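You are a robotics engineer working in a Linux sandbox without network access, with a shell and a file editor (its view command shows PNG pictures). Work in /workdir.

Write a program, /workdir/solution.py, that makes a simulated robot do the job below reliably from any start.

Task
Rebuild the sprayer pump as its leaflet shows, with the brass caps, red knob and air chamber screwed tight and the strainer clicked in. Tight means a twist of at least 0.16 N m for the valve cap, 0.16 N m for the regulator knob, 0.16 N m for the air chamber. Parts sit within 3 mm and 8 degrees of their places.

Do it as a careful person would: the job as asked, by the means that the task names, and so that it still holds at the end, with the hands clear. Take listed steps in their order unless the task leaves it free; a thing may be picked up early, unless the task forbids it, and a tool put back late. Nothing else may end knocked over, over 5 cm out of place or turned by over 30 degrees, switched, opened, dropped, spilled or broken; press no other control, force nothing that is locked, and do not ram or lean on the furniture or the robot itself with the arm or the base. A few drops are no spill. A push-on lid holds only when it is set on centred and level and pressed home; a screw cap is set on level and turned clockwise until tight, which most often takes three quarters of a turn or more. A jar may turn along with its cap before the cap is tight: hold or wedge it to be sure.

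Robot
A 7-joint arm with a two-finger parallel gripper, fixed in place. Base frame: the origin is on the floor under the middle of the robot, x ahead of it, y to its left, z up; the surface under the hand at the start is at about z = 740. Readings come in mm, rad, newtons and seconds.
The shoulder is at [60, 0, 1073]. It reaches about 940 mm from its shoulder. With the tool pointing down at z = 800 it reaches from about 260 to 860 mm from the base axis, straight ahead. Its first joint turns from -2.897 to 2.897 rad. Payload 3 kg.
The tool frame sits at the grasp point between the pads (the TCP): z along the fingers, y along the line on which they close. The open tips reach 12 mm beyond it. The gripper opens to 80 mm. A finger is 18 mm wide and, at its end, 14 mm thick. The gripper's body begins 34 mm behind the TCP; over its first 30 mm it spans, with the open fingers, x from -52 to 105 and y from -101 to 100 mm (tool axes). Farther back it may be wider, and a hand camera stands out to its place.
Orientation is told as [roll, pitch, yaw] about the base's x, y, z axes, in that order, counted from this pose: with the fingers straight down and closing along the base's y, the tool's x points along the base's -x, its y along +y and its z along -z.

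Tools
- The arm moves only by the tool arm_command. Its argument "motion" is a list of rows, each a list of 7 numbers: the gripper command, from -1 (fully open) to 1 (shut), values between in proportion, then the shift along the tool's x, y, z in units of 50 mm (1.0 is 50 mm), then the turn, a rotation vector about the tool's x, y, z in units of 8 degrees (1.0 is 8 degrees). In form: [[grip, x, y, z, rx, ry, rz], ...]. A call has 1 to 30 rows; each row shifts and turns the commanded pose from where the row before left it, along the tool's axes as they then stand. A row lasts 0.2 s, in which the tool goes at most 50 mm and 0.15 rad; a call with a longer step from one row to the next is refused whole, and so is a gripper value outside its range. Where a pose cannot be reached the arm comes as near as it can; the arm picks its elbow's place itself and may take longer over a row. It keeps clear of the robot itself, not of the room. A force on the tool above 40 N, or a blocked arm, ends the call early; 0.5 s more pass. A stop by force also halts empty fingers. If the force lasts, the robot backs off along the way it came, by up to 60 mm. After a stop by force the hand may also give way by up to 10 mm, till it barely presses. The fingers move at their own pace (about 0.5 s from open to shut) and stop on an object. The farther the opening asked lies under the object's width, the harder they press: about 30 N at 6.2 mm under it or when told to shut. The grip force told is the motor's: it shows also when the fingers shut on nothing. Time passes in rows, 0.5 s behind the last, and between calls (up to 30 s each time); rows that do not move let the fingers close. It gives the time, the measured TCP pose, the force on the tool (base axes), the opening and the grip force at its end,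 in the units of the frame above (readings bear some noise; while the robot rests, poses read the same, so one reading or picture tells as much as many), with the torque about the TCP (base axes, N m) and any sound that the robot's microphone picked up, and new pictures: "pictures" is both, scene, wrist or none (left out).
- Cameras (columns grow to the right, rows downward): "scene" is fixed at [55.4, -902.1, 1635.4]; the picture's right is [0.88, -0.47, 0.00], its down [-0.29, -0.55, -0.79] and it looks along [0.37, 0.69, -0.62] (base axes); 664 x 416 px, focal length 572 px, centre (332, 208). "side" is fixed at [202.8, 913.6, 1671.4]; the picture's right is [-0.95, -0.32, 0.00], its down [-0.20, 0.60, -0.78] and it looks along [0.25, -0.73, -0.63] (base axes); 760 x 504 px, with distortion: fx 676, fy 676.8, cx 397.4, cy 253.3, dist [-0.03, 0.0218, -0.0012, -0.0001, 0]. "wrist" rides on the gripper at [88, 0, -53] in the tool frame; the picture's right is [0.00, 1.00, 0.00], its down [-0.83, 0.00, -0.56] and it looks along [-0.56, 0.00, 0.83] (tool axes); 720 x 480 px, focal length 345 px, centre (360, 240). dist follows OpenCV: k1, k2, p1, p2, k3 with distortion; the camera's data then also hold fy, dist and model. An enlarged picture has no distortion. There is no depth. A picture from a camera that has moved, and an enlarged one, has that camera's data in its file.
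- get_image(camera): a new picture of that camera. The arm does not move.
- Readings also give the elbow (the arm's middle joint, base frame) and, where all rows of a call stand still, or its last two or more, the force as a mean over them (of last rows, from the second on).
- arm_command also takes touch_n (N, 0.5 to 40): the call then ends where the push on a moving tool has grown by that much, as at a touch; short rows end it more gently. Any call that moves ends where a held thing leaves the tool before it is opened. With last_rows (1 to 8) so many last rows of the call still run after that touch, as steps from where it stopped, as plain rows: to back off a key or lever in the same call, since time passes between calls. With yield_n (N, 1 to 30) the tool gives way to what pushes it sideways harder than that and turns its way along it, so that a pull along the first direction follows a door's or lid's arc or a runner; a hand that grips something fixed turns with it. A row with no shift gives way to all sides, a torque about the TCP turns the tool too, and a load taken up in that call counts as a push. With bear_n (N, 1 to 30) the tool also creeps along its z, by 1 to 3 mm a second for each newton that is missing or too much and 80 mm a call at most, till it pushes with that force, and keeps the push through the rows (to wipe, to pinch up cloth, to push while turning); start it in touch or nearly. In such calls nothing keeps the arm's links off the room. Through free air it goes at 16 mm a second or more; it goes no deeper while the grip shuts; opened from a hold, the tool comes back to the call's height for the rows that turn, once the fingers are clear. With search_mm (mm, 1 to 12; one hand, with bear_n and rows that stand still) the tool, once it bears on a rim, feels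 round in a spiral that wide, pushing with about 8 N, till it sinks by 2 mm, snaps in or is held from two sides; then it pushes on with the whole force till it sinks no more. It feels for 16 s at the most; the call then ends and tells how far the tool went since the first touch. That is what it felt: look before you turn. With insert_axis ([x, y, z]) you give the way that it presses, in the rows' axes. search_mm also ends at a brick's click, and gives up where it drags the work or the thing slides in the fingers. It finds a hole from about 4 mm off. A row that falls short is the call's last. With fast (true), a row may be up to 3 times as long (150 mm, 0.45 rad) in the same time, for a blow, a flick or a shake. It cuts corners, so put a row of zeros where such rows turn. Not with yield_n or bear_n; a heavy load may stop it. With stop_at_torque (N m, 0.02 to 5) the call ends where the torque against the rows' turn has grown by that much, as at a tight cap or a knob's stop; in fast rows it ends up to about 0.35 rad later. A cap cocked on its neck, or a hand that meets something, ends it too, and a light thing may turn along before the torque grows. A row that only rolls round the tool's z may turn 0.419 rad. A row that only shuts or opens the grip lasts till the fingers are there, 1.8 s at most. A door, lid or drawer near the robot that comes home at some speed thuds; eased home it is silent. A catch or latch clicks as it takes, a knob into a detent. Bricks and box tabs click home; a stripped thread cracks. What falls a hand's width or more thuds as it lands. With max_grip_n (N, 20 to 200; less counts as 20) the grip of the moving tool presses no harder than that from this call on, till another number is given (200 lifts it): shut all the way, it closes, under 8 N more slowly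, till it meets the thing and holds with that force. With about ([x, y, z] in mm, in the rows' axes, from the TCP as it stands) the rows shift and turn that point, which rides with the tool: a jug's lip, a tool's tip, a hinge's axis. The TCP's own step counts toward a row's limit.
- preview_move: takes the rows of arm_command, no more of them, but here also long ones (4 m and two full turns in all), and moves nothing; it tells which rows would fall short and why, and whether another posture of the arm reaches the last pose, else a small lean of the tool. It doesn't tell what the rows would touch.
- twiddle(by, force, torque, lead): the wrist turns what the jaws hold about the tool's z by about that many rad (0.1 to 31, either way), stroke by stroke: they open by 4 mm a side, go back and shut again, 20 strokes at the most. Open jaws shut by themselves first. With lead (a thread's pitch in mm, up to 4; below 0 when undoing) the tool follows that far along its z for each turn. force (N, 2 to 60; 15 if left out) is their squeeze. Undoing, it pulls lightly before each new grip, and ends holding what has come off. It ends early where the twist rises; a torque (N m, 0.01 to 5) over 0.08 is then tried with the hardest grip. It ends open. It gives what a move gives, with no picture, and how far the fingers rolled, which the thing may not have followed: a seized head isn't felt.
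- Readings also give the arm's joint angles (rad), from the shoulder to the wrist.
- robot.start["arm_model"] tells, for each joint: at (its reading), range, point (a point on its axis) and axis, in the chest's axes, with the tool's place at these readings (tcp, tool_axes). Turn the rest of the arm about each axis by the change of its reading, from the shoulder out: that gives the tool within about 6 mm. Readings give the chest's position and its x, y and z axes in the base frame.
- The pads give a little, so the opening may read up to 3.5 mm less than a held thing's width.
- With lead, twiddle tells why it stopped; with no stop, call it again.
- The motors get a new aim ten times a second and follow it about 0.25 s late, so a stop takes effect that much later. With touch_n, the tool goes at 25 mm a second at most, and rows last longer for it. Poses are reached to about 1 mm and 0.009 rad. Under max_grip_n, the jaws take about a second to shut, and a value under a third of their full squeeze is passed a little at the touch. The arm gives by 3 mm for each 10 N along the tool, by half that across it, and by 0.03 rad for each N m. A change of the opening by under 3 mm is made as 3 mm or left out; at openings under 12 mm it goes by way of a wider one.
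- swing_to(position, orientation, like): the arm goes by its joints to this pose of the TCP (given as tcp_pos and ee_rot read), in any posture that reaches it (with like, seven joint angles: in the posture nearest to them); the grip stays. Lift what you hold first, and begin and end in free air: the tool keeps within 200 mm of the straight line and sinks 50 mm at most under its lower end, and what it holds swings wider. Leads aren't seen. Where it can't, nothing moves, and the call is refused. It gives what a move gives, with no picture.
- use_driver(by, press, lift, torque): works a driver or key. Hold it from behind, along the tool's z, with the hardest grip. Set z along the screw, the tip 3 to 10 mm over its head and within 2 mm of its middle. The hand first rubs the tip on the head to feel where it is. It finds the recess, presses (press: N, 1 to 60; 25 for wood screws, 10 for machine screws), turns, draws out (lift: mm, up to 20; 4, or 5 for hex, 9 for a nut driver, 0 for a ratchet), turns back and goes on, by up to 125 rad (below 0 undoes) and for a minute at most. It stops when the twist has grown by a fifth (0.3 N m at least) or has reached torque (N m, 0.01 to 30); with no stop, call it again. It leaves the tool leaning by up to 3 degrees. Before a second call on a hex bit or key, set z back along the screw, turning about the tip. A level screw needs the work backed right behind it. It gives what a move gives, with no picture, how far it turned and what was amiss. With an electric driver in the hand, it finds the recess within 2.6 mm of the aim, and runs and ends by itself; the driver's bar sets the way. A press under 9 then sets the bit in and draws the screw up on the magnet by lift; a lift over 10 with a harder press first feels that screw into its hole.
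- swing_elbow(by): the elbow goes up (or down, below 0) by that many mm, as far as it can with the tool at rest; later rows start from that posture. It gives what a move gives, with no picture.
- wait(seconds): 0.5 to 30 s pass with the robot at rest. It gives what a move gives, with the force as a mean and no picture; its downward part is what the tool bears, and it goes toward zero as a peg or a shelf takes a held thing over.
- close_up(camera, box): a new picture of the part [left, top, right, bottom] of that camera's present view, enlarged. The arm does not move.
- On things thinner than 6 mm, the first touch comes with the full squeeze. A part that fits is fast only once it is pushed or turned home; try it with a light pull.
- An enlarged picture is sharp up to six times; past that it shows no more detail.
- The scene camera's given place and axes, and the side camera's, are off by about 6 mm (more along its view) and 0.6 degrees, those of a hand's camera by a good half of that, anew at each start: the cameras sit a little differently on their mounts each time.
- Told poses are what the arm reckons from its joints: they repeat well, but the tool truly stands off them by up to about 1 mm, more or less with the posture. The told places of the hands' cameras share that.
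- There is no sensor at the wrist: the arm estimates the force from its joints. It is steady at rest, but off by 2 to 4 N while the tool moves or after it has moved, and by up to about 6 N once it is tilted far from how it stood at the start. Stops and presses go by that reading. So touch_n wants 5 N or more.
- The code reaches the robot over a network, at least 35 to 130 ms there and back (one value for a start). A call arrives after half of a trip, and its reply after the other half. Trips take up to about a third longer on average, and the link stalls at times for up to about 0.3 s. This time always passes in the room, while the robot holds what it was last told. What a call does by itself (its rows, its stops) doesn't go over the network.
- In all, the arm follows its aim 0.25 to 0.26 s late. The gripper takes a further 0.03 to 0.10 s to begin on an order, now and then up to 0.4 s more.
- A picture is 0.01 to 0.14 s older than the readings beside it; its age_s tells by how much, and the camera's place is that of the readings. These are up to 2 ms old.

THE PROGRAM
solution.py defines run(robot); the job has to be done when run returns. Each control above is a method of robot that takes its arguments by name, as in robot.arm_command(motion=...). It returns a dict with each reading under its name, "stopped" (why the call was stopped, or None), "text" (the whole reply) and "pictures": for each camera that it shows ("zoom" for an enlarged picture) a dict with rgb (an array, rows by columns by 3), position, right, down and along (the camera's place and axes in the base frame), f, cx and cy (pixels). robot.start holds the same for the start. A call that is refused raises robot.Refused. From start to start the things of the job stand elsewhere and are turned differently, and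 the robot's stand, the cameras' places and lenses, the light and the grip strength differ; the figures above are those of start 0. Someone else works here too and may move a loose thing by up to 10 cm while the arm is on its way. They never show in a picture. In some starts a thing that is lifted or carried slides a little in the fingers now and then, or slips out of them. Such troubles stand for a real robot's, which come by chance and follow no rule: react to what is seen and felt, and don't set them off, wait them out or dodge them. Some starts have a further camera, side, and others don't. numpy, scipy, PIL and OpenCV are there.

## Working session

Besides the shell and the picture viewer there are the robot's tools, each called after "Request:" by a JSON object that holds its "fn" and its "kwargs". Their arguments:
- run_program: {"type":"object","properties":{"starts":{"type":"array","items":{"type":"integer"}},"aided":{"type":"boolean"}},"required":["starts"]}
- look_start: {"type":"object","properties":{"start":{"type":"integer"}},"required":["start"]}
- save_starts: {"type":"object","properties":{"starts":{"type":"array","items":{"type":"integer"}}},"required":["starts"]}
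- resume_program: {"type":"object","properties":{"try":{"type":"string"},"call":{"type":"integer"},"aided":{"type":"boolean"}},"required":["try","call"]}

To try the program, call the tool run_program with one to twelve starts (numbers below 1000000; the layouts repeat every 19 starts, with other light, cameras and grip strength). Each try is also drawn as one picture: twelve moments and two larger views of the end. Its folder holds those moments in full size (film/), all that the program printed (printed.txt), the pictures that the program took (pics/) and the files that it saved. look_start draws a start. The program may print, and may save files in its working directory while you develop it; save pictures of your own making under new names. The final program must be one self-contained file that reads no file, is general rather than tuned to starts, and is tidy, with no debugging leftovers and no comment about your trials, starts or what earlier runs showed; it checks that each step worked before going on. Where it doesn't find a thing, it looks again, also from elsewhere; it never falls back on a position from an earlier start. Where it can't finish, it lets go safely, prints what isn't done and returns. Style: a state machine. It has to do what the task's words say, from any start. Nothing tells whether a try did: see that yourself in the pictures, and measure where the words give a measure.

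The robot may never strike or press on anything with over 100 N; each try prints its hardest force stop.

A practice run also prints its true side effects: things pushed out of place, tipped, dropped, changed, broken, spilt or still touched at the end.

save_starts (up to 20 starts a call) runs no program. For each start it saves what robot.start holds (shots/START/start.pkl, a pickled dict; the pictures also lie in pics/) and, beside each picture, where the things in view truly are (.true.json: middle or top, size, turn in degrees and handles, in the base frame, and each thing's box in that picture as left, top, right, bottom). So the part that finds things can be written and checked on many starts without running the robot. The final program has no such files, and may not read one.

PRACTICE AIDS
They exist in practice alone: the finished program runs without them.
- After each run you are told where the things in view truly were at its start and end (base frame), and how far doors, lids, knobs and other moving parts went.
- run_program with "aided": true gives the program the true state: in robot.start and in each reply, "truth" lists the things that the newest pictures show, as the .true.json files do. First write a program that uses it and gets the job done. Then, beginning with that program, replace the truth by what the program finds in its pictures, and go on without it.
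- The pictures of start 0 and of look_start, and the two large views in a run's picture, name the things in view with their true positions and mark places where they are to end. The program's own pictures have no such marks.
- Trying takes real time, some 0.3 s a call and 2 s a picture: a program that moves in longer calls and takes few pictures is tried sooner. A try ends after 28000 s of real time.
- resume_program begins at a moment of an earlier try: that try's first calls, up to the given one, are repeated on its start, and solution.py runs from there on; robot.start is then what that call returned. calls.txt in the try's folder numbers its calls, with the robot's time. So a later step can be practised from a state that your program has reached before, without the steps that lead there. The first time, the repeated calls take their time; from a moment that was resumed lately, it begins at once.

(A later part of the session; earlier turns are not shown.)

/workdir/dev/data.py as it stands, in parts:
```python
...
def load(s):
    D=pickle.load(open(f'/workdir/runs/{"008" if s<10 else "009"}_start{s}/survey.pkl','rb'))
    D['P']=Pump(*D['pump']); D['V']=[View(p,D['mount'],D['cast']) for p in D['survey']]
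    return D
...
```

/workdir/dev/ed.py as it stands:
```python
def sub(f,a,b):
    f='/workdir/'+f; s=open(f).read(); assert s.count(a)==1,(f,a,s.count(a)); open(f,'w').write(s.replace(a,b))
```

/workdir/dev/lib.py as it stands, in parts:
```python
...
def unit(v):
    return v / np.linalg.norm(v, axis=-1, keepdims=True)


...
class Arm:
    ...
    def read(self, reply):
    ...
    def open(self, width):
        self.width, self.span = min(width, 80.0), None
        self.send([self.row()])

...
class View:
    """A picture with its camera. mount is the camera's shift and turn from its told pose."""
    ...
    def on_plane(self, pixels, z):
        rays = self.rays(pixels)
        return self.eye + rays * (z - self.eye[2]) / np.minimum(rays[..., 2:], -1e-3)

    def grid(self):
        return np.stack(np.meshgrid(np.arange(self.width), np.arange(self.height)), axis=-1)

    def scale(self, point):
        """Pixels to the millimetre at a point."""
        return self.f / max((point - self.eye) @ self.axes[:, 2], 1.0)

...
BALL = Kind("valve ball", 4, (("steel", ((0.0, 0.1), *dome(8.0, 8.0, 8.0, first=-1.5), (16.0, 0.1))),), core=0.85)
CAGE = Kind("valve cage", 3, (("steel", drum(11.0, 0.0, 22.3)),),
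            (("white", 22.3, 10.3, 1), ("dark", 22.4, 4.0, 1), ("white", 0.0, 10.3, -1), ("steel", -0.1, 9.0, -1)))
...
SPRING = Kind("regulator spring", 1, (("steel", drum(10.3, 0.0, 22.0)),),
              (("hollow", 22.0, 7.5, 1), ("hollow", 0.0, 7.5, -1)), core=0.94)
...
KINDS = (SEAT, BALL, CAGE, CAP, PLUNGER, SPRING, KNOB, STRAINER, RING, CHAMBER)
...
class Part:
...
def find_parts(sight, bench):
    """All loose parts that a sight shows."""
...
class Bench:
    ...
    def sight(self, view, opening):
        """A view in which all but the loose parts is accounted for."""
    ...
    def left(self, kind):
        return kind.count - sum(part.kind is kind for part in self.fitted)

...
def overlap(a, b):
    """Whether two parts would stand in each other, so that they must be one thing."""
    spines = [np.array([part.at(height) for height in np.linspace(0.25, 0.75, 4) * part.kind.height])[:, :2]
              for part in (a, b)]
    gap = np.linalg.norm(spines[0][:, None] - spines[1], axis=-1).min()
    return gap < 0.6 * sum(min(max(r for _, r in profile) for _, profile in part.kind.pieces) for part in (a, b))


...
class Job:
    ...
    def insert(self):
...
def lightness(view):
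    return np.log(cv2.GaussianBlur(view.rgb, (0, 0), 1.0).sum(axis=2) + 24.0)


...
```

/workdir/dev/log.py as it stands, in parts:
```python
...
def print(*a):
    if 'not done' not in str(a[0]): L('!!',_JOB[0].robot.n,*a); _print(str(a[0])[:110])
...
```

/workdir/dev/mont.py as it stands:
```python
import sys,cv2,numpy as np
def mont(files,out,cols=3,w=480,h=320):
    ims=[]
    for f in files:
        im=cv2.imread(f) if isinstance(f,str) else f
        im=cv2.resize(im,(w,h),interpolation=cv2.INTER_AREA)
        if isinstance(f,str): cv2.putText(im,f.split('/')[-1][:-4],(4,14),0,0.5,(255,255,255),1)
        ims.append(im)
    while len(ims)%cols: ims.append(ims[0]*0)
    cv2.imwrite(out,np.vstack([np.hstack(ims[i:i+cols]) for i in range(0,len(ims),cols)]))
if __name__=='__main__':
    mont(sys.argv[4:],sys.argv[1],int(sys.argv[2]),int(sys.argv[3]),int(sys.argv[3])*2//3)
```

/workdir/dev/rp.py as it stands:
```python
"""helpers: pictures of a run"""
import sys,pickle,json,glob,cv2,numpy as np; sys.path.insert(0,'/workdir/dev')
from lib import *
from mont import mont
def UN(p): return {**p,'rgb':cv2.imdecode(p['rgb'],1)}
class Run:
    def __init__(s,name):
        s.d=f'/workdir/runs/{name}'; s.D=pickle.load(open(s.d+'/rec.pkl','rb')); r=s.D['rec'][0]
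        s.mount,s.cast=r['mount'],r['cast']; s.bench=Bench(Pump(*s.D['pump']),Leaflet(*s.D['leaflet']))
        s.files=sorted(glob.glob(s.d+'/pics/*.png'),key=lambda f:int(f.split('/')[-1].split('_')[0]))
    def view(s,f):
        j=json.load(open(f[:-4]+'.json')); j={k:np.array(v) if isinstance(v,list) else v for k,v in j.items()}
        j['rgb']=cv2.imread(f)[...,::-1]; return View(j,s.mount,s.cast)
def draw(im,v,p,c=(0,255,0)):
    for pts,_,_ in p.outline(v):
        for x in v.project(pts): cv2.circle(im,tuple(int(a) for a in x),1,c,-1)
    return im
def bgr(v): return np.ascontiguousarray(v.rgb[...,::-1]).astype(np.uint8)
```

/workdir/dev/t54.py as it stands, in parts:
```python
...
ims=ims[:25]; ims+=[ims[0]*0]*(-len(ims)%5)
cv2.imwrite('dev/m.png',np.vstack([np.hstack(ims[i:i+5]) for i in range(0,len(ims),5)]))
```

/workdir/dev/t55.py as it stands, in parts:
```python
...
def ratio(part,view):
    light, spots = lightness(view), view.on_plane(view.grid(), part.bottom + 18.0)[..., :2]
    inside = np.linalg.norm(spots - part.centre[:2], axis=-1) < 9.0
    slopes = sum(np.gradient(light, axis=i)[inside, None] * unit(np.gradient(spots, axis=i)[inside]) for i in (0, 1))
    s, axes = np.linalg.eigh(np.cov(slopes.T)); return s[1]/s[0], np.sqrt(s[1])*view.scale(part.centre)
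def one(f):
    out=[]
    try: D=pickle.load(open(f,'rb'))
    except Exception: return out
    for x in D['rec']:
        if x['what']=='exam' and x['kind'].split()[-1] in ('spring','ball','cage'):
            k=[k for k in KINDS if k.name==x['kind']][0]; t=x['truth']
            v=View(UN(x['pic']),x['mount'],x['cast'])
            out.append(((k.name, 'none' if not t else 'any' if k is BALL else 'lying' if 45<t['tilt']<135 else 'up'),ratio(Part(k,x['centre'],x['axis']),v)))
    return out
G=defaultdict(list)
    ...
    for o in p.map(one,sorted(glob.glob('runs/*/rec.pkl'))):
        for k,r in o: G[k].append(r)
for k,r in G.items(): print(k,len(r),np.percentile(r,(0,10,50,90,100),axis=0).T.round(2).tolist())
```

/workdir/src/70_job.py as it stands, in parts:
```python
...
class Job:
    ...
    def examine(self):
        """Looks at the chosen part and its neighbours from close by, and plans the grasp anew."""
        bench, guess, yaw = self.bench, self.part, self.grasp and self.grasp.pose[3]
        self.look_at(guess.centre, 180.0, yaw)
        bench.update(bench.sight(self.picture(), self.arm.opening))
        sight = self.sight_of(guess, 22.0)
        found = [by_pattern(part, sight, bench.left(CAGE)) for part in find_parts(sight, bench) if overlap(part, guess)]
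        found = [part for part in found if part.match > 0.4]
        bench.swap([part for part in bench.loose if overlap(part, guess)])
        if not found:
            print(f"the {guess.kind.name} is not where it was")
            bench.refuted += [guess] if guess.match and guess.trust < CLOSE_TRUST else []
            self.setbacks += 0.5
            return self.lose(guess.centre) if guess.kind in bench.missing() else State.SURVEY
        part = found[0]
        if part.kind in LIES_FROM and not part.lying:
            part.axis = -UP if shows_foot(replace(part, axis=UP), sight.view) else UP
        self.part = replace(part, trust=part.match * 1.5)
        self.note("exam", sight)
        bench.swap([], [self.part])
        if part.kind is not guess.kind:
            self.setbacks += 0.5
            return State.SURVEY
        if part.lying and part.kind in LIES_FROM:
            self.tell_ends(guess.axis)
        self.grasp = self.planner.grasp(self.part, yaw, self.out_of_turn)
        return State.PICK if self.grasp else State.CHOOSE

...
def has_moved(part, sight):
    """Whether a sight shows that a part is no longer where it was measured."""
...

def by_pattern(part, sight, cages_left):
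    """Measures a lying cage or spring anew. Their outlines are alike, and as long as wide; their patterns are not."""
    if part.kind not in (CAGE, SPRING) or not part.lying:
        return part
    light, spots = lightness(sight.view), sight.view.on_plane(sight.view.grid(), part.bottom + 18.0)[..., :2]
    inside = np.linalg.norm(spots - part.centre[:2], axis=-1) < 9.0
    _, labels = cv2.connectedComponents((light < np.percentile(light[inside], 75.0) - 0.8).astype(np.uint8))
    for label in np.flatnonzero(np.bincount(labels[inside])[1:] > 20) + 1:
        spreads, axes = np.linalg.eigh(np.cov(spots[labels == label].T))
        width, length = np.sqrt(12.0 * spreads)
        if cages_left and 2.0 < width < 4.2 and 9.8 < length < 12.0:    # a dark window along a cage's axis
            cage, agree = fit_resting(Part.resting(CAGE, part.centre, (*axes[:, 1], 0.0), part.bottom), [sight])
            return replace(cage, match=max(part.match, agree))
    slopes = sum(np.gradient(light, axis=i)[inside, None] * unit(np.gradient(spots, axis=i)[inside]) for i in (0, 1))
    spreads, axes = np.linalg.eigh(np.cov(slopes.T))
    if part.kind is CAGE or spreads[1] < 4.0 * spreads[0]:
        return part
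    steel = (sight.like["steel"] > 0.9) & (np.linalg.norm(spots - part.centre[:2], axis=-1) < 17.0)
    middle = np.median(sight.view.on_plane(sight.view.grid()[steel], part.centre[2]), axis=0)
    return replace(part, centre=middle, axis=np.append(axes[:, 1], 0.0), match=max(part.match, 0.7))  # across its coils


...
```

```bash
cd /workdir && cat src/50_bench.py; ls runs | tr '\n' ' ' | cut -c1-3000; cat dev/log.py | head -70
```

```text
CLOSE_TRUST = 1.1       # only a look from close by earns a part more trust than this


class Terrain:
    """The heights of all that stands on the table, widened by a margin."""
    CORNER, SIZE = np.array([-600.0, -800.0]), (1600, 1100)

    def __init__(self, pump, blocks, margin, floor=1.2):
        self.pump = pump
        self.heights = np.full(self.SIZE, floor, np.float32)
        for block in sorted(blocks, key=lambda b: b.top):
            paint(self.heights, block.points(margin)[:24, :2] - self.CORNER, float(max(block.top + margin, floor)))

    def depths(self, points):
        """How far under its surface each point lies."""
        local = self.pump.local(points)
        columns, rows = np.round(np.clip(local[:, :2] - self.CORNER, 0, np.subtract(self.SIZE[::-1], 1))).astype(int).T
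        return self.heights[rows, columns] - local[:, 2]

    def shortfall(self, points):
        """By how much points must be raised to be clear; 0 or less if they are."""
        return float(self.depths(points).max())

    def hides(self, points, eye):
        """For each point, whether it stands between that and an eye."""
        ways = (eye - points) / (eye[2] - points[:, 2:])
        return np.any([self.depths(points + ways * rise) > 0 for rise in np.arange(4.0, 90.0, 5.0)], axis=0)


@dataclass
class Bench:
    """What is known of the table: the pump, the parts fitted to it and the loose ones."""
    pump: Pump
    leaflet: Leaflet = field(default_factory=Leaflet)
    loose: list = field(default_factory=list)
    fitted: list = field(default_factory=list)
    refuted: list = field(default_factory=list)     # parts that a close look did not find where they seemed to be
    upset: set = field(default_factory=set)         # kinds of which a part has been out of the hand's control

    def blocks_of(self, part):
        blocks, axis = [], part.axis @ turn_z(self.pump.heading)
        for _, profile in part.kind.pieces:
            low, high, radius = profile[0][0], profile[-1][0], max(r for _, r in profile)
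            middle = self.pump.local(part.at((low + high) / 2))
            top = self.pump.local(part.rings(profile, 16))[:, 2].max()
            run = np.hypot(*axis[:2]) * (high - low) / 2
            rounding = radius * abs(axis[2])
            blocks.append(Block(middle[:2], (run, radius - rounding), rounding, top, turn=np.arctan2(axis[1], axis[0])))
        return blocks

    def blocks(self, without=()):
        parts = [block for part in self.loose + self.fitted if part not in without for block in self.blocks_of(part)]
        return FIXTURES + OTHER_JOBS + self.leaflet.blocks() + parts

    def terrain(self, margin, without=()):
        return Terrain(self.pump, self.blocks(without), margin)

    def airway(self):
        """The terrain for travel, which also keeps over loose parts that are not where they were seen."""
        return Terrain(self.pump, self.blocks(), margin=12.0, floor=49.0)

    def sight(self, view, opening):
        """A view in which all but the loose parts is accounted for."""
        sight = Sight(view, opening)
        for block in FIXTURES:
            if block.colours:
                sight.ignore(self.pump.place(block.points()), block.colours)
        for part in self.fitted:
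            sight.ignore(part.points())
        for points in [self.leaflet.points()] + [block.points() for block in OTHER_JOBS[:2]]:
            sight.hidden |= sight.covered(self.pump.place(points), 1.5)
        spots = self.pump.local(view.on_plane(view.grid(), self.pump.origin[2]))[..., :2]
        sight.hidden |= np.any((spots < TABLE_AREA[0]) | (spots > TABLE_AREA[1]), axis=-1)
        return sight

    def hide_foreground(self, sight, part):
        """Rules out those pixels of a sight in which something may stand in front of a part."""
        others = [block for other in self.loose + self.fitted if other is not part for block in self.blocks_of(other)]
        eye = sight.view.eye
        for block in FIXTURES + others:
            points = self.pump.place(block.points())
            nearer = np.min((points - part.centre) @ unit(at_height(part.centre - eye, 0.0))) < 0.0
            if nearer and points[:, 2].max() > part.bottom + 2.0 and apart(points.mean(axis=0), part.centre) < 150.0:
                sight.hidden |= sight.covered(points, 1.0)

    def floor_at(self, view, pixel, rise):
        """The height of what a part rests on, if its middle is seen at a pixel and lies so far above that."""
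        for block in (RING_BAR, RACK, RED_PLATE):
            floor = self.pump.origin[2] + block.top
            if block.holds(self.pump.local(view.on_plane(pixel, floor + rise)), 3.0):
                return floor
        return self.pump.origin[2]

    def update(self, sight):
        """Takes in what a sight shows of the loose parts: they may be new, moved or gone."""
        self.loose = [part for part in self.loose if sight.shown_share(part) < 0.9 or sight.colour_share(part) > 0.25]
        for part in self.loose:
            if sight.shown_share(part) < 0.7:
                sight.ignore(part.points())
        for part in find_parts(sight, self):
            if part.match < 0.48 or sight.shown_share(part) < 0.4:
                continue
            part.trust = part.match * sight.shown_share(part) ** 2 * sight.view.scale(part.centre) ** 0.3
            if any(overlap(part, other) and part.trust < 1.15 * other.trust for other in self.refuted):
                continue
            rivals = [other for other in self.loose if overlap(part, other)]
            if all(part.trust > other.trust or sight.colour_share(other) < 0.5 < sight.shown_share(other)
                   for other in rivals):
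                self.swap(rivals, [part])

    def swap(self, old, new=()):
        self.loose = [part for part in self.loose if part not in old] + list(new)

    def left(self, kind):
        return kind.count - sum(part.kind is kind for part in self.fitted)

    def unfitted(self):
        return [kind for kind in KINDS if self.left(kind)]

    def stock(self, kind):
        """The loose parts of a kind, as many as there should be, the surest first."""
        parts = [part for part in self.loose if part.kind is kind]
        return sorted(parts, key=lambda part: -part.trust)[:self.left(kind)]

    def others(self, kind):
        """The loose parts that are surely of another kind."""
        return [part for other in KINDS for part in self.stock(other) if other is not kind and part.trust > 0.5]

    def surplus(self):
        """Things seen only from afar that are one too many of their kind, the surest first."""
        parts = [part for part in self.loose if part not in self.stock(part.kind) and part.trust < CLOSE_TRUST]
        return sorted(parts, key=lambda part: -part.trust)

    def missing(self):
        return [kind for kind in KINDS if len(self.stock(kind)) < self.left(kind)]


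def overlap(a, b):
    """Whether two parts would stand in each other, so that they must be one thing."""
    spines = [np.array([part.at(height) for height in np.linspace(0.25, 0.75, 4) * part.kind.height])[:, :2]
              for part in (a, b)]
    gap = np.linalg.norm(spines[0][:, None] - spines[1], axis=-1).min()
    return gap < 0.6 * sum(min(max(r for _, r in profile) for _, profile in part.kind.pieces) for part in (a, b))
002_start0 003_start0 004_start0 005_start0 006_start0 007_start0 008_start0 008_start1 008_start2 008_start3 008_start4 008_start5 008_start6 008_start7 008_start8 008_start9 009_start10 009_start11 009_start12 009_start13 009_start14 009_start15 009_start16 009_start17 009_start18 010_start0 010_start1 011_start0 012_start0 013_start0 013_start1 014_start0 015_start1 015_start2 015_start6 016_start0 016_start1 016_start2 017_start10 017_start11 017_start12 017_start13 017_start2 017_start3 017_start4 017_start5 017_start6 017_start7 017_start8 017_start9 018_start0 018_start1 018_start2 018_start6 019_start5 020_start15 020_start2 020_start3 020_start4 020_start5 020_start6 021_start2 022_start11 023_start13 024_start11 025_start13 026_start3 026_start4 026_start5 026_start6 027_start6 028_start19 028_start20 028_start21 028_start26 028_start27 028_start28 028_start29 028_start30 029_start10 029_start8 029_start9 030_start31 030_start32 030_start33 030_start34 030_start35 030_start36 030_start37 030_start41 030_start42 030_start43 030_start44 030_start49 031_start56 031_start57 032_start59 032_start60 032_start61 032_start62 032_start63 032_start64 032_start65 032_start66 032_start67 032_start68 032_start69 032_start70 033_start10 033_start4 033_start7 033_start8 033_start9 034_start9 035_start71 035_start72 035_start73 035_start74 035_start75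 035_start76 036_start77 036_start78 036_start79 036_start80 036_start81 036_start82 037_start83 037_start84 037_start85 037_start86 037_start87 037_start88 037_start89 037_start90 037_start91 037_start92 037_start93 037_start94 038_start63 038_start77 038_start89 039_start63 039_start70 039_start72 039_start77 039_start89 040_start63 040_start77 040_start89 041_start100 041_start95 041_start96 041_start97 041_start98 041_start99 042_start100 042_start96 042_start97 043_start100 043_start95 043_start96 043_start97 043_start98 044_start100 044_start96 044_start97 045_start100 045_start96 045_start97 046_start100 046_start96 046_start97 047_start96 048_start100 048_start96 048_start97 049_start101 049_start102 049_start103 049_start104 049_start105 049_start106 049_start107 049_start108 049_start109 049_start110 049_start111 049_start112 050_start112 051_start112 052_start112 053_start112 054_start112 055_start112 056_start112 057_start112 058_start112 059_start112 060_start113 060_start114 060_start115 060_start116 060_start117 060_start118 060_start119 060_start120 060_start121 060_start122 060_start123 060_start124 061_start117 061_start122 062_start122 063_start122 064_start122 065_start122 066_start122 067_start101 067_start102 067_start103 067_start104 067_start105 067_start107 067_start108 067_start109 067_start110 067_start111 067_start112 067_start113 068_start104 068_start105 068_start107 068_start108 

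# ---- dev hooks
import pickle, traceback, zlib
_LOG=open('log.txt','w'); _TR=open('trace.txt','w'); _REC=[]; _SEARCH=[]
def L(*a): _LOG.write(' '.join(str(x) for x in a).replace(', ',',')+'\n'); _LOG.flush()
_print=print
def print(*a):
    if 'not done' not in str(a[0]): L('!!',_JOB[0].robot.n,*a); _print(str(a[0])[:110])
def PK(p,e='.png'): return {**p,'rgb':cv2.imencode(e,np.asarray(p['rgb'],np.uint8))[1]}
def R(x,n=1): return np.round(np.asarray(x,float),n).tolist()
KNOWN=('text','pictures','truth','stopped','joint angles','joints allow a turn about the tool\'s z of','elbow','chest position','chest axes','time_s','tcp_pos','ee_rot','wrist_force','ft_torque','opening','gripper_force','mean force','stops so far','strokes')
class Spy:
    def __init__(s,r): s.r=r; s.start=r.start; s.Refused=r.Refused; s.n=0; s.truth=[]
    def __getattr__(s,name):
        def call(**k):
            rep=getattr(s.r,name)(**k); s.n+=1
            if rep.get('pictures'): s.truth=rep.get('truth') or []
            if 'tcp_pos' in rep:
                _TR.write(f"{s.n} {rep['time_s']} {name} {[a for a in k if a!='motion']} {rep['tcp_pos']} {rep['ee_rot']} o{rep['opening']} g{rep['gripper_force']} F{rep['wrist_force']} T{rep['ft_torque']} j{R(rep['joint angles'],2)}\n".replace(', ',',')); _TR.flush()
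                ex={a:b for a,b in rep.items() if a not in KNOWN and not a.startswith('stopped in')}
                st=rep.get('stopped'); st=None if st and 'as much as was asked' in st else st
                if st or ex: L(f'  #{s.n} {name}',str(st)[:110],str(ex)[:260])
            return rep
        return call
def _near(job,kind,c):
    T=[t for t in job.robot.truth if t['name']==kind.name]
    t=min(T,key=lambda t:np.linalg.norm(np.array(t['centre'])-c)) if T else None
    return t if t and np.linalg.norm(np.array(t['centre'])-c)<40 else None
def _keep(self,what,p,v,t=None,**more):
    arm=self.arm; _REC.append(dict(what=what,n=self.robot.n,kind=p.kind.name,pic=PK(v.picture,'.jpg'),mount=self.mount,cast=self.cast,pos=arm.pos,axes=arm.axes,opening=arm.opening,centre=p.centre,axis=p.axis,truth=t,**more))
def _note(self,what,sight=None):
    arm=self.arm; s=f'{what} z{arm.pos[2]:.1f} o{arm.opening} F{R(arm.force,0)}'
    if what=='pre':
        p=self.part; q,ag=fit_resting(p,[sight]); t=_near(self,q.kind,q.centre)
        s=f'pre {self.grasp.purpose.name} at{R(p.centre,0)} m{p.match:.2f} y{self.grasp.pose[3]-bearing(arm.pos):.1f} p{self.grasp.pose[4]:.1f} fit{R((q.centre-p.centre)[:2])} {ag:.2f} sh{sight.shown_share(p):.2f} co{sight.colour_share(p):.2f} truth{t and R(np.array(t["centre"])-p.centre)}'
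        _keep(self,what,p,sight.view,t)
    if what=='exam':
        p=self.part; t=_near(self,p.kind,p.centre); _keep(self,what,p,sight.view,t)
        if p.upright and not (t and t['tilt']>20): return
        s=f'exam axis{R(p.axis)} m{p.match:.2f} truth{t and (R(np.array(t["centre"])-p.centre),t["tilt"])}'
    if what in ('over','down'):
        p=self.carried(); S=self.sight_of(p,8.0); t=_near(self,p.kind,p.centre)
        q,ag=fit_outline(p,[S],arm.axes.T[[0,2]],spread=1.0)
        s=f'{what} o{arm.opening} fit{R(((q.centre-p.centre)@arm.axes)[[0,2]])} {ag:.2f} sh{S.shown_share(p):.2f} co{S.colour_share(p):.2f} truth{t and (R((np.array(t["centre"])-p.centre)@arm.axes),t["tilt"])}'
        _keep(self,what,p,S.view,t)
    if what.startswith('check'):
        p=self.fitted_part(); t=_near(self,p.kind,p.centre); s=f'{what} truth{t and (R(np.array(t["centre"])-p.centre),t["tilt"])}'
        _keep(self,'check',p,sight,t)
    if what=='search':
        views,cloud=sight; pump=self.bench.pump; m=None if cloud is None else cloud.mean(0)
        T=[(R(pump.local(np.array(t['centre'])),0),t['tilt']) for t in self.robot.truth if t['name']==self.part.kind.name and apart(t['centre'],pump.origin)<230 and not any(np.linalg.norm(t['centre']-f.centre)<3 for f in self.bench.fitted)]
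        s=f'search {None if m is None else (len(cloud),R(pump.local(m),0))} truth{T}'.replace('.0','')
        _SEARCH.append(dict(n=self.robot.n,kind=self.part.kind.name,pics=[PK(v.picture) for v in views],mount=self.mount,cast=self.cast,fitted=[(p.kind.name,p.centre) for p in self.bench.fitted],loose=[(p.kind.name,p.centre,p.axis) for p in self.bench.loose],truth=T))
    if what=='lean':
        p=self.fitted_part((PLUNGER,'regulator')); q=self.fitted_part((SPRING,'regulator')); t=_near(self,PLUNGER,p.centre); u=_near(self,SPRING,p.centre)
        _keep(self,what,p,sight,t,spring=u,rim=self.bench.pump.rim('regulator'))
        try: a,side=lean_of(p,self.bench.pump.rim('regulator'),sight)
        except Trouble: a,side=np.nan,UP
        s=f'LEAN {np.degrees(a):.1f} {R(side[:2])} truth{t and t["tilt"]} {u and (R(np.array(u["centre"])-q.centre),u["tilt"])}'
    if what=='ringfit': s=f'ringfit {R(self.bench.pump.local(self.part.centre))} tilt {np.degrees(np.arccos(self.part.axis[2])):.0f}'
    if what=='plan':
        g=self.grasp; s='plan '+(f'at{R(self.bench.pump.local(g.pose[:3]),0)} y{wrap(g.pose[3]-self.bench.pump.heading):.1f} p{g.pose[4]:.1f} w{g.span:.0f} o{g.opening}' if g else 'NONE')
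    if what.startswith('tight'): s+=f' twist {arm.reply["ft_torque"][2]:.2f}'
    L(f'{arm.reply["time_s"]:.0f}s #{self.robot.n}',(self.part.kind.name.split()[-1] if self.part else ''),s)
Job.note=_note
_JOB=[None]
def setup(job): pass
def run(robot):
    job=_JOB[0]=Job(Spy(robot)); job.seed=zlib.crc32(np.asarray(robot.start['pictures']['wrist']['rgb']).tobytes()); setup(job)
    try: job.run()
```

```bash
cd /workdir && python - <<'E'
import re
s=open('dev/t55.py').read()
s=s.replace("if x['what']=='exam' and","if x['what']=='exam' and np.ndim(x['pic']['rgb'])<3 and")
s=s.replace("ratio(Part(k,x['centre'],x['axis']),v)))","(*ratio(Part(k,x['centre'],x['axis']),v),),f,x['n']))").replace("for k,r in o: G[k].append(r)","for k,r,f,n in o:\n            G[k].append(r)\n            if '068' in f and 'cage' not in k[0] and (k[1] in('none','lying')): print(f,n,k,np.round(r,2))")
open('dev/t55.py','w').write(s)
E
timeout 550 python dev/t55.py 2>&1 | tail -50 | cut -c1-200
```

```text
runs/068_start104/rec.pkl 594 ('regulator spring', 'lying') [30.66  0.95]
runs/068_start104/rec.pkl 616 ('valve ball', 'none') [21.02  0.58]
runs/068_start104/rec.pkl 658 ('valve ball', 'none') [21.45  0.63]
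runs/068_start104/rec.pkl 763 ('valve ball', 'none') [24.02  0.6 ]
runs/068_start104/rec.pkl 779 ('valve ball', 'none') [25.39  0.62]
runs/068_start105/rec.pkl 535 ('valve ball', 'none') [23.5   0.68]
runs/068_start105/rec.pkl 577 ('valve ball', 'none') [24.73  0.69]
runs/068_start105/rec.pkl 884 ('valve ball', 'none') [19.55  0.67]
runs/068_start107/rec.pkl 643 ('valve ball', 'none') [16.53  0.67]
runs/068_start107/rec.pkl 659 ('regulator spring', 'lying') [25.99  0.79]
runs/068_start108/rec.pkl 446 ('valve ball', 'none') [14.92  0.59]
runs/068_start108/rec.pkl 488 ('valve ball', 'none') [18.38  0.62]
runs/068_start108/rec.pkl 530 ('valve ball', 'none') [14.89  0.57]
runs/068_start108/rec.pkl 572 ('regulator spring', 'lying') [22.78  0.65]
runs/068_start108/rec.pkl 609 ('valve ball', 'none') [17.5   0.62]
runs/068_start108/rec.pkl 652 ('valve ball', 'none') [13.16  0.55]
runs/068_start108/rec.pkl 694 ('regulator spring', 'lying') [23.55  0.63]
runs/068_start108/rec.pkl 726 ('regulator spring', 'lying') [19.82  0.66]
runs/068_start108/rec.pkl 759 ('valve ball', 'none') [20.61  0.58]
('valve cage', 'none') 7 [[1.05, 1.06, 1.16, 1.28, 1.3], [0.0, 0.01, 0.01, 0.01, 0.01]]
('valve ball', 'none') 15 [[7.68, 13.85, 19.55, 24.44, 25.39], [0.25, 0.55, 0.62, 0.68, 0.69]]
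('regulator spring', 'none') 2 [[3.56, 4.08, 6.17, 8.27, 8.79], [0.18, 0.19, 0.24, 0.29, 0.3]]
('valve ball', 'any') 28 [[1.01, 1.05, 1.2, 1.34, 1.53], [0.11, 0.12, 0.13, 0.15, 0.16]]
('valve cage', 'up') 19 [[1.0, 1.0, 1.06, 1.14, 1.18], [0.27, 0.3, 0.34, 0.37, 0.38]]
('regulator spring', 'up') 24 [[1.04, 1.09, 1.17, 1.34, 1.51], [0.38, 0.39, 0.47, 0.5, 0.51]]
('regulator spring', 'lying') 5 [[19.82, 21.0, 23.55, 28.79, 30.66], [0.63, 0.64, 0.66, 0.89, 0.95]]
```

```bash
cd /workdir && cat > dev/t57.py <<'E'
import sys; sys.path.insert(0,'dev')
from rp import *
ims=[]
for f in sorted(glob.glob('runs/06[78]*/rec.pkl')+glob.glob('runs/04[4-8]*/rec.pkl')):
    try: D=pickle.load(open(f,'rb'))
    except Exception: continue
    for x in D['rec']:
        if x['what']=='exam' and np.ndim(x['pic']['rgb'])<3 and x['kind'].split()[-1] in ('spring','ball','cage') and (not x['truth'] or (x['kind']!='valve ball' and 45<x['truth']['tilt']<135)):
            k=[k for k in KINDS if k.name==x['kind']][0]
            v=View(UN(x['pic']),x['mount'],x['cast']); im=draw(bgr(v),v,Part(k,x['centre'],x['axis']))
            im=cv2.resize(im,(240,200)); cv2.putText(im,f"{f[5:8]}_{f.split('start')[1][:3]} {x['n']} {k.name[-4:]}",(2,12),0,0.45,(0,0,255),1); ims.append(im)
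while len(ims)%6: ims.append(np.zeros_like(ims[0]))
cv2.imwrite('dev/m.png',np.vstack([np.hstack(ims[i:i+6]) for i in range(0,len(ims),6)]))
E
timeout 500 python dev/t57.py
```

```text
(no output)
```

View /workdir/dev/m.png

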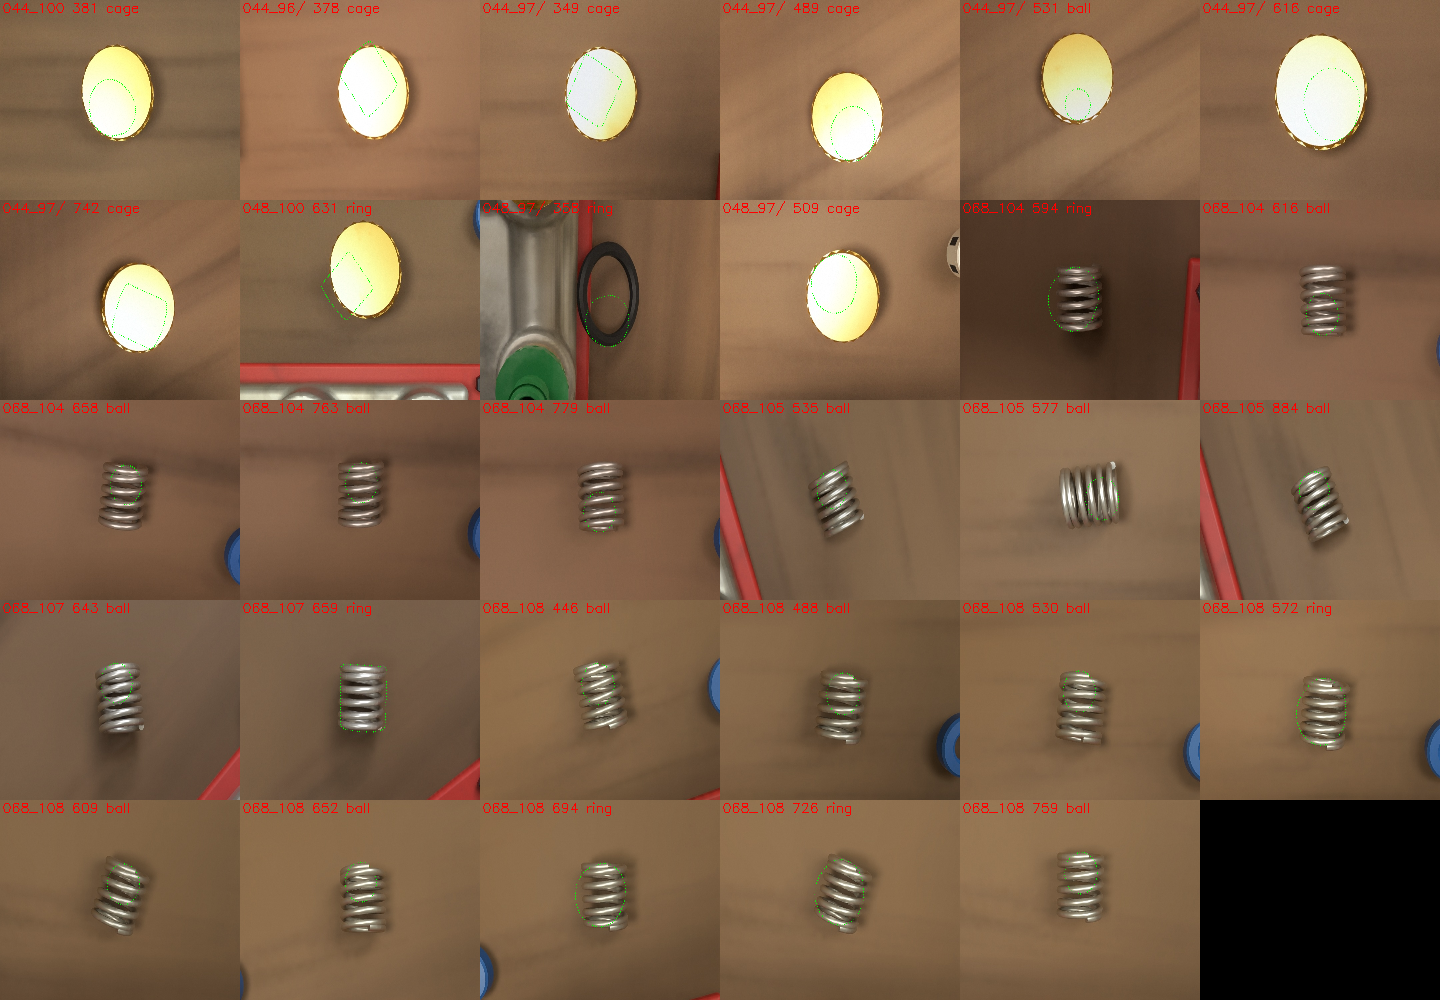

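```bash
cd /workdir && python - <<'E'
import sys; sys.path.insert(0,'dev')
from ed import sub
sub('src/70_job.py','''        found = [by_pattern(part, sight, bench.left(CAGE)) for part in find_parts(sight, bench) if overlap(part, guess)]
        found = [part for part in found if part.match > 0.4]
''','''        shapes = [part for part in find_parts(sight, bench) if overlap(part, guess)] + [replace(guess, match=0.0)]
        found = [part for shape in shapes if (part := by_pattern(shape, sight, bench)).match > 0.4]
''')
sub('src/70_job.py','''def by_pattern(part, sight, cages_left):
    """Measures a lying cage or spring anew. Their outlines are alike, and as long as wide; their patterns are not."""
    if part.kind not in (CAGE, SPRING) or not part.lying:
        return part
''','''def by_pattern(part, sight, bench):
    """Measures a steel part anew if it has the pattern of a lying cage or spring, whose outlines tell little."""
    if part.kind not in (BALL, CAGE, SPRING):
        return part
''')
sub('src/70_job.py','''        if cages_left and 2.0 < width < 4.2 and 9.8 < length < 12.0:    # a dark window along a cage's axis
''','''        if part.lying and bench.left(CAGE) and 2.0 < width < 4.2 and 9.8 < length < 12.0:   # a window along its axis
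''')
sub('src/70_job.py','''    spreads, axes = np.linalg.eigh(np.cov(slopes.T))
    if part.kind is CAGE or spreads[1] < 4.0 * spreads[0]:
        return part
    steel = (sight.like["steel"] > 0.9) & (np.linalg.norm(spots - part.centre[:2], axis=-1) < 17.0)
    middle = np.median(sight.view.on_plane(sight.view.grid()[steel], part.centre[2]), axis=0)
    return replace(part, centre=middle, axis=np.append(axes[:, 1], 0.0), match=max(part.match, 0.7))  # across its coils
''','''    spreads, axes = np.linalg.eigh(np.cov(slopes.T * sight.view.scale(part.centre)))
    if not bench.left(SPRING) or spreads[1] < max(6.0 * spreads[0], 0.18):      # coils make strong stripes
        return part
    middle, steel = part.centre, sight.view.grid()[sight.like["steel"] > 0.9]
    steel = sight.view.on_plane(steel, part.bottom + SPRING.radius)
    for _ in range(2):
        middle = np.median(steel[np.linalg.norm(steel - middle, axis=1) < 17.0], axis=0)
    return Part(SPRING, middle, np.append(axes[:, 1], 0.0), match=max(part.match, 0.7))
''')
E
./build.sh; cat > dev/t58.py <<'E'
import sys; sys.path.insert(0,'dev')
from rp import *
from multiprocessing import Pool
def one(f):
    out=[]
    try: r=Run(f.split('/')[1])
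    except Exception: return out
    b=r.bench
    for x in r.D['rec']:
        if x['what']=='exam' and np.ndim(x['pic']['rgb'])<3 and x['kind'].split()[-1] in ('spring','ball','cage'):
            k=[k for k in KINDS if k.name==x['kind']][0]; p=Part(k,x['centre'],x['axis']); t=x['truth']
            S=b.sight(View(UN(x['pic']),x['mount'],x['cast']),x['opening']); q=by_pattern(p,S,b)
            if q is not p: out.append(f"{f[5:18]} {x['n']} {k.name}->{q.kind.name} {q.centre.round(1)} {q.axis.round(2)} {t and (t['centre'],t['tilt'])} moved {has_moved(q,S)}")
    return out
with Pool(3) as p:
    for o in p.map(one,sorted(glob.glob('runs/0[3-6]*/rec.pkl'))): 
        for l in o: print(l)
E
timeout 550 python dev/t58.py 2>&1 | cut -c1-200; ls runs/039_start77 runs/040_start77; ls dev/t4*.py
```

```text
068_start104/ 594 regulator spring->regulator spring [555.1 -12.5 750. ] [-0.05  1.    0.  ] ([555.0, -13.0, 750.0], 90) moved False
068_start104/ 616 valve ball->regulator spring [503.6 -14.7 750. ] [-1.   -0.05  0.  ] None moved False
068_start104/ 658 valve ball->regulator spring [504.1 -14.2 750. ] [-0.99 -0.12  0.  ] None moved False
068_start104/ 763 valve ball->regulator spring [504.2 -13.8 750. ] [-0.99 -0.15  0.  ] None moved False
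068_start104/ 779 valve ball->regulator spring [503.4 -14.3 750. ] [-0.99 -0.11  0.  ] None moved False
068_start105/ 535 valve ball->regulator spring [555.2  11.4 750.1] [-0.16  0.99  0.  ] None moved False
068_start105/ 577 valve ball->regulator spring [556.1  11.  750.1] [-0.15  0.99  0.  ] None moved False
068_start105/ 884 valve ball->regulator spring [555.6  10.8 750.1] [-0.14  0.99  0.  ] None moved False
068_start107/ 643 valve ball->regulator spring [552.5 161.8 750.7] [-0.81  0.58  0.  ] None moved False
068_start107/ 659 regulator spring->regulator spring [554.1 161.4 750.7] [-0.8  0.6  0. ] ([553.0, 161.0, 750.0], 90) moved False
068_start108/ 446 valve ball->regulator spring [ 345.8 -437.4  751. ] [-0.62  0.78  0.  ] None moved False
068_start108/ 488 valve ball->regulator spring [ 346.7 -437.   751. ] [-0.7   0.71  0.  ] None moved False
068_start108/ 530 valve ball->regulator spring [ 344.3 -437.4  751. ] [-0.65  0.76  0.  ] None moved False
068_start108/ 572 regulator spring->regulator spring [ 345.7 -438.7  751. ] [-0.66  0.75  0.  ] ([345.0, -438.0, 750.0], 90) moved False
068_start108/ 609 valve ball->regulator spring [ 434.9 -350.2  751. ] [-0.59  0.81  0.  ] None moved False
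068_start108/ 652 valve ball->regulator spring [ 432.9 -348.5  751. ] [-0.57  0.82  0.  ] None moved False
068_start108/ 694 regulator spring->regulator spring [ 434.4 -349.9  751. ] [-0.55  0.83  0.  ] ([434.0, -350.0, 750.0], 90) moved False
068_start108/ 726 regulator spring->regulator spring [ 434.2 -349.6  751. ] [-0.57  0.82  0.  ] ([434.0, -349.0, 750.0], 90) moved False
068_start108/ 759 valve ball->regulator spring [ 433.  -346.8  751. ] [-0.84  0.54  0.  ] None moved False
runs/039_start77:
calls.txt
ends.pkl
film.png
log.txt
printed.txt
rec.pkl
solution.py
trace.txt

runs/040_start77:
calls.txt
film.png
log.txt
printed.txt
solution.py
trace.txt
dev/t4.py
dev/t40.py
dev/t41.py
dev/t42.py
dev/t43.py
dev/t44.py
dev/t45.py
dev/t46.py
dev/t47.py
dev/t48.py
dev/t49.py
```

```bash
cd /workdir && cat > dev/t59.py <<'E'
import sys; sys.path.insert(0,'dev')
from rp import *
def ratio(part,view):
    light, spots = lightness(view), view.on_plane(view.grid(), part.bottom + 18.0)[..., :2]
    inside = np.linalg.norm(spots - part.centre[:2], axis=-1) < 9.0
    slopes = sum(np.gradient(light, axis=i)[inside, None] * unit(np.gradient(spots, axis=i)[inside]) for i in (0, 1))
    s, axes = np.linalg.eigh(np.cov(slopes.T)); return s[1]/s[0], np.sqrt(s[1])*view.scale(part.centre)
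for f in sorted(glob.glob('runs/03[5-9]*/rec.pkl')+glob.glob('runs/04[0-3]*/rec.pkl')+glob.glob('runs/027*/rec.pkl')):
    try: r=Run(f.split('/')[1])
    except Exception as e: continue
    for x in r.D['rec']:
        if x['what']=='exam' and x['kind'].split()[-1] in ('spring','cage') and (abs(x['axis'][2])<0.7 or (x['truth'] and x['truth']['tilt']>30)):
            k=[k for k in KINDS if k.name==x['kind']][0]; p=Part(k,x['centre'],x['axis'])
            v=View(UN(x['pic']) if np.ndim(x['pic']['rgb'])<3 else x['pic'],x['mount'],x['cast'])
            q=by_pattern(p,r.bench.sight(v,x['opening']),r.bench)
            print(f[5:17],k.name,x['truth'] and x['truth']['tilt'],np.round(ratio(p,v),2),q.kind.name)
E
timeout 500 python dev/t59.py 2>&1 | tail -40
```

```text
039_start70/ valve cage 90 [3.94 0.74] valve cage
039_start89/ valve cage 90 [4.79 0.74] valve cage
```

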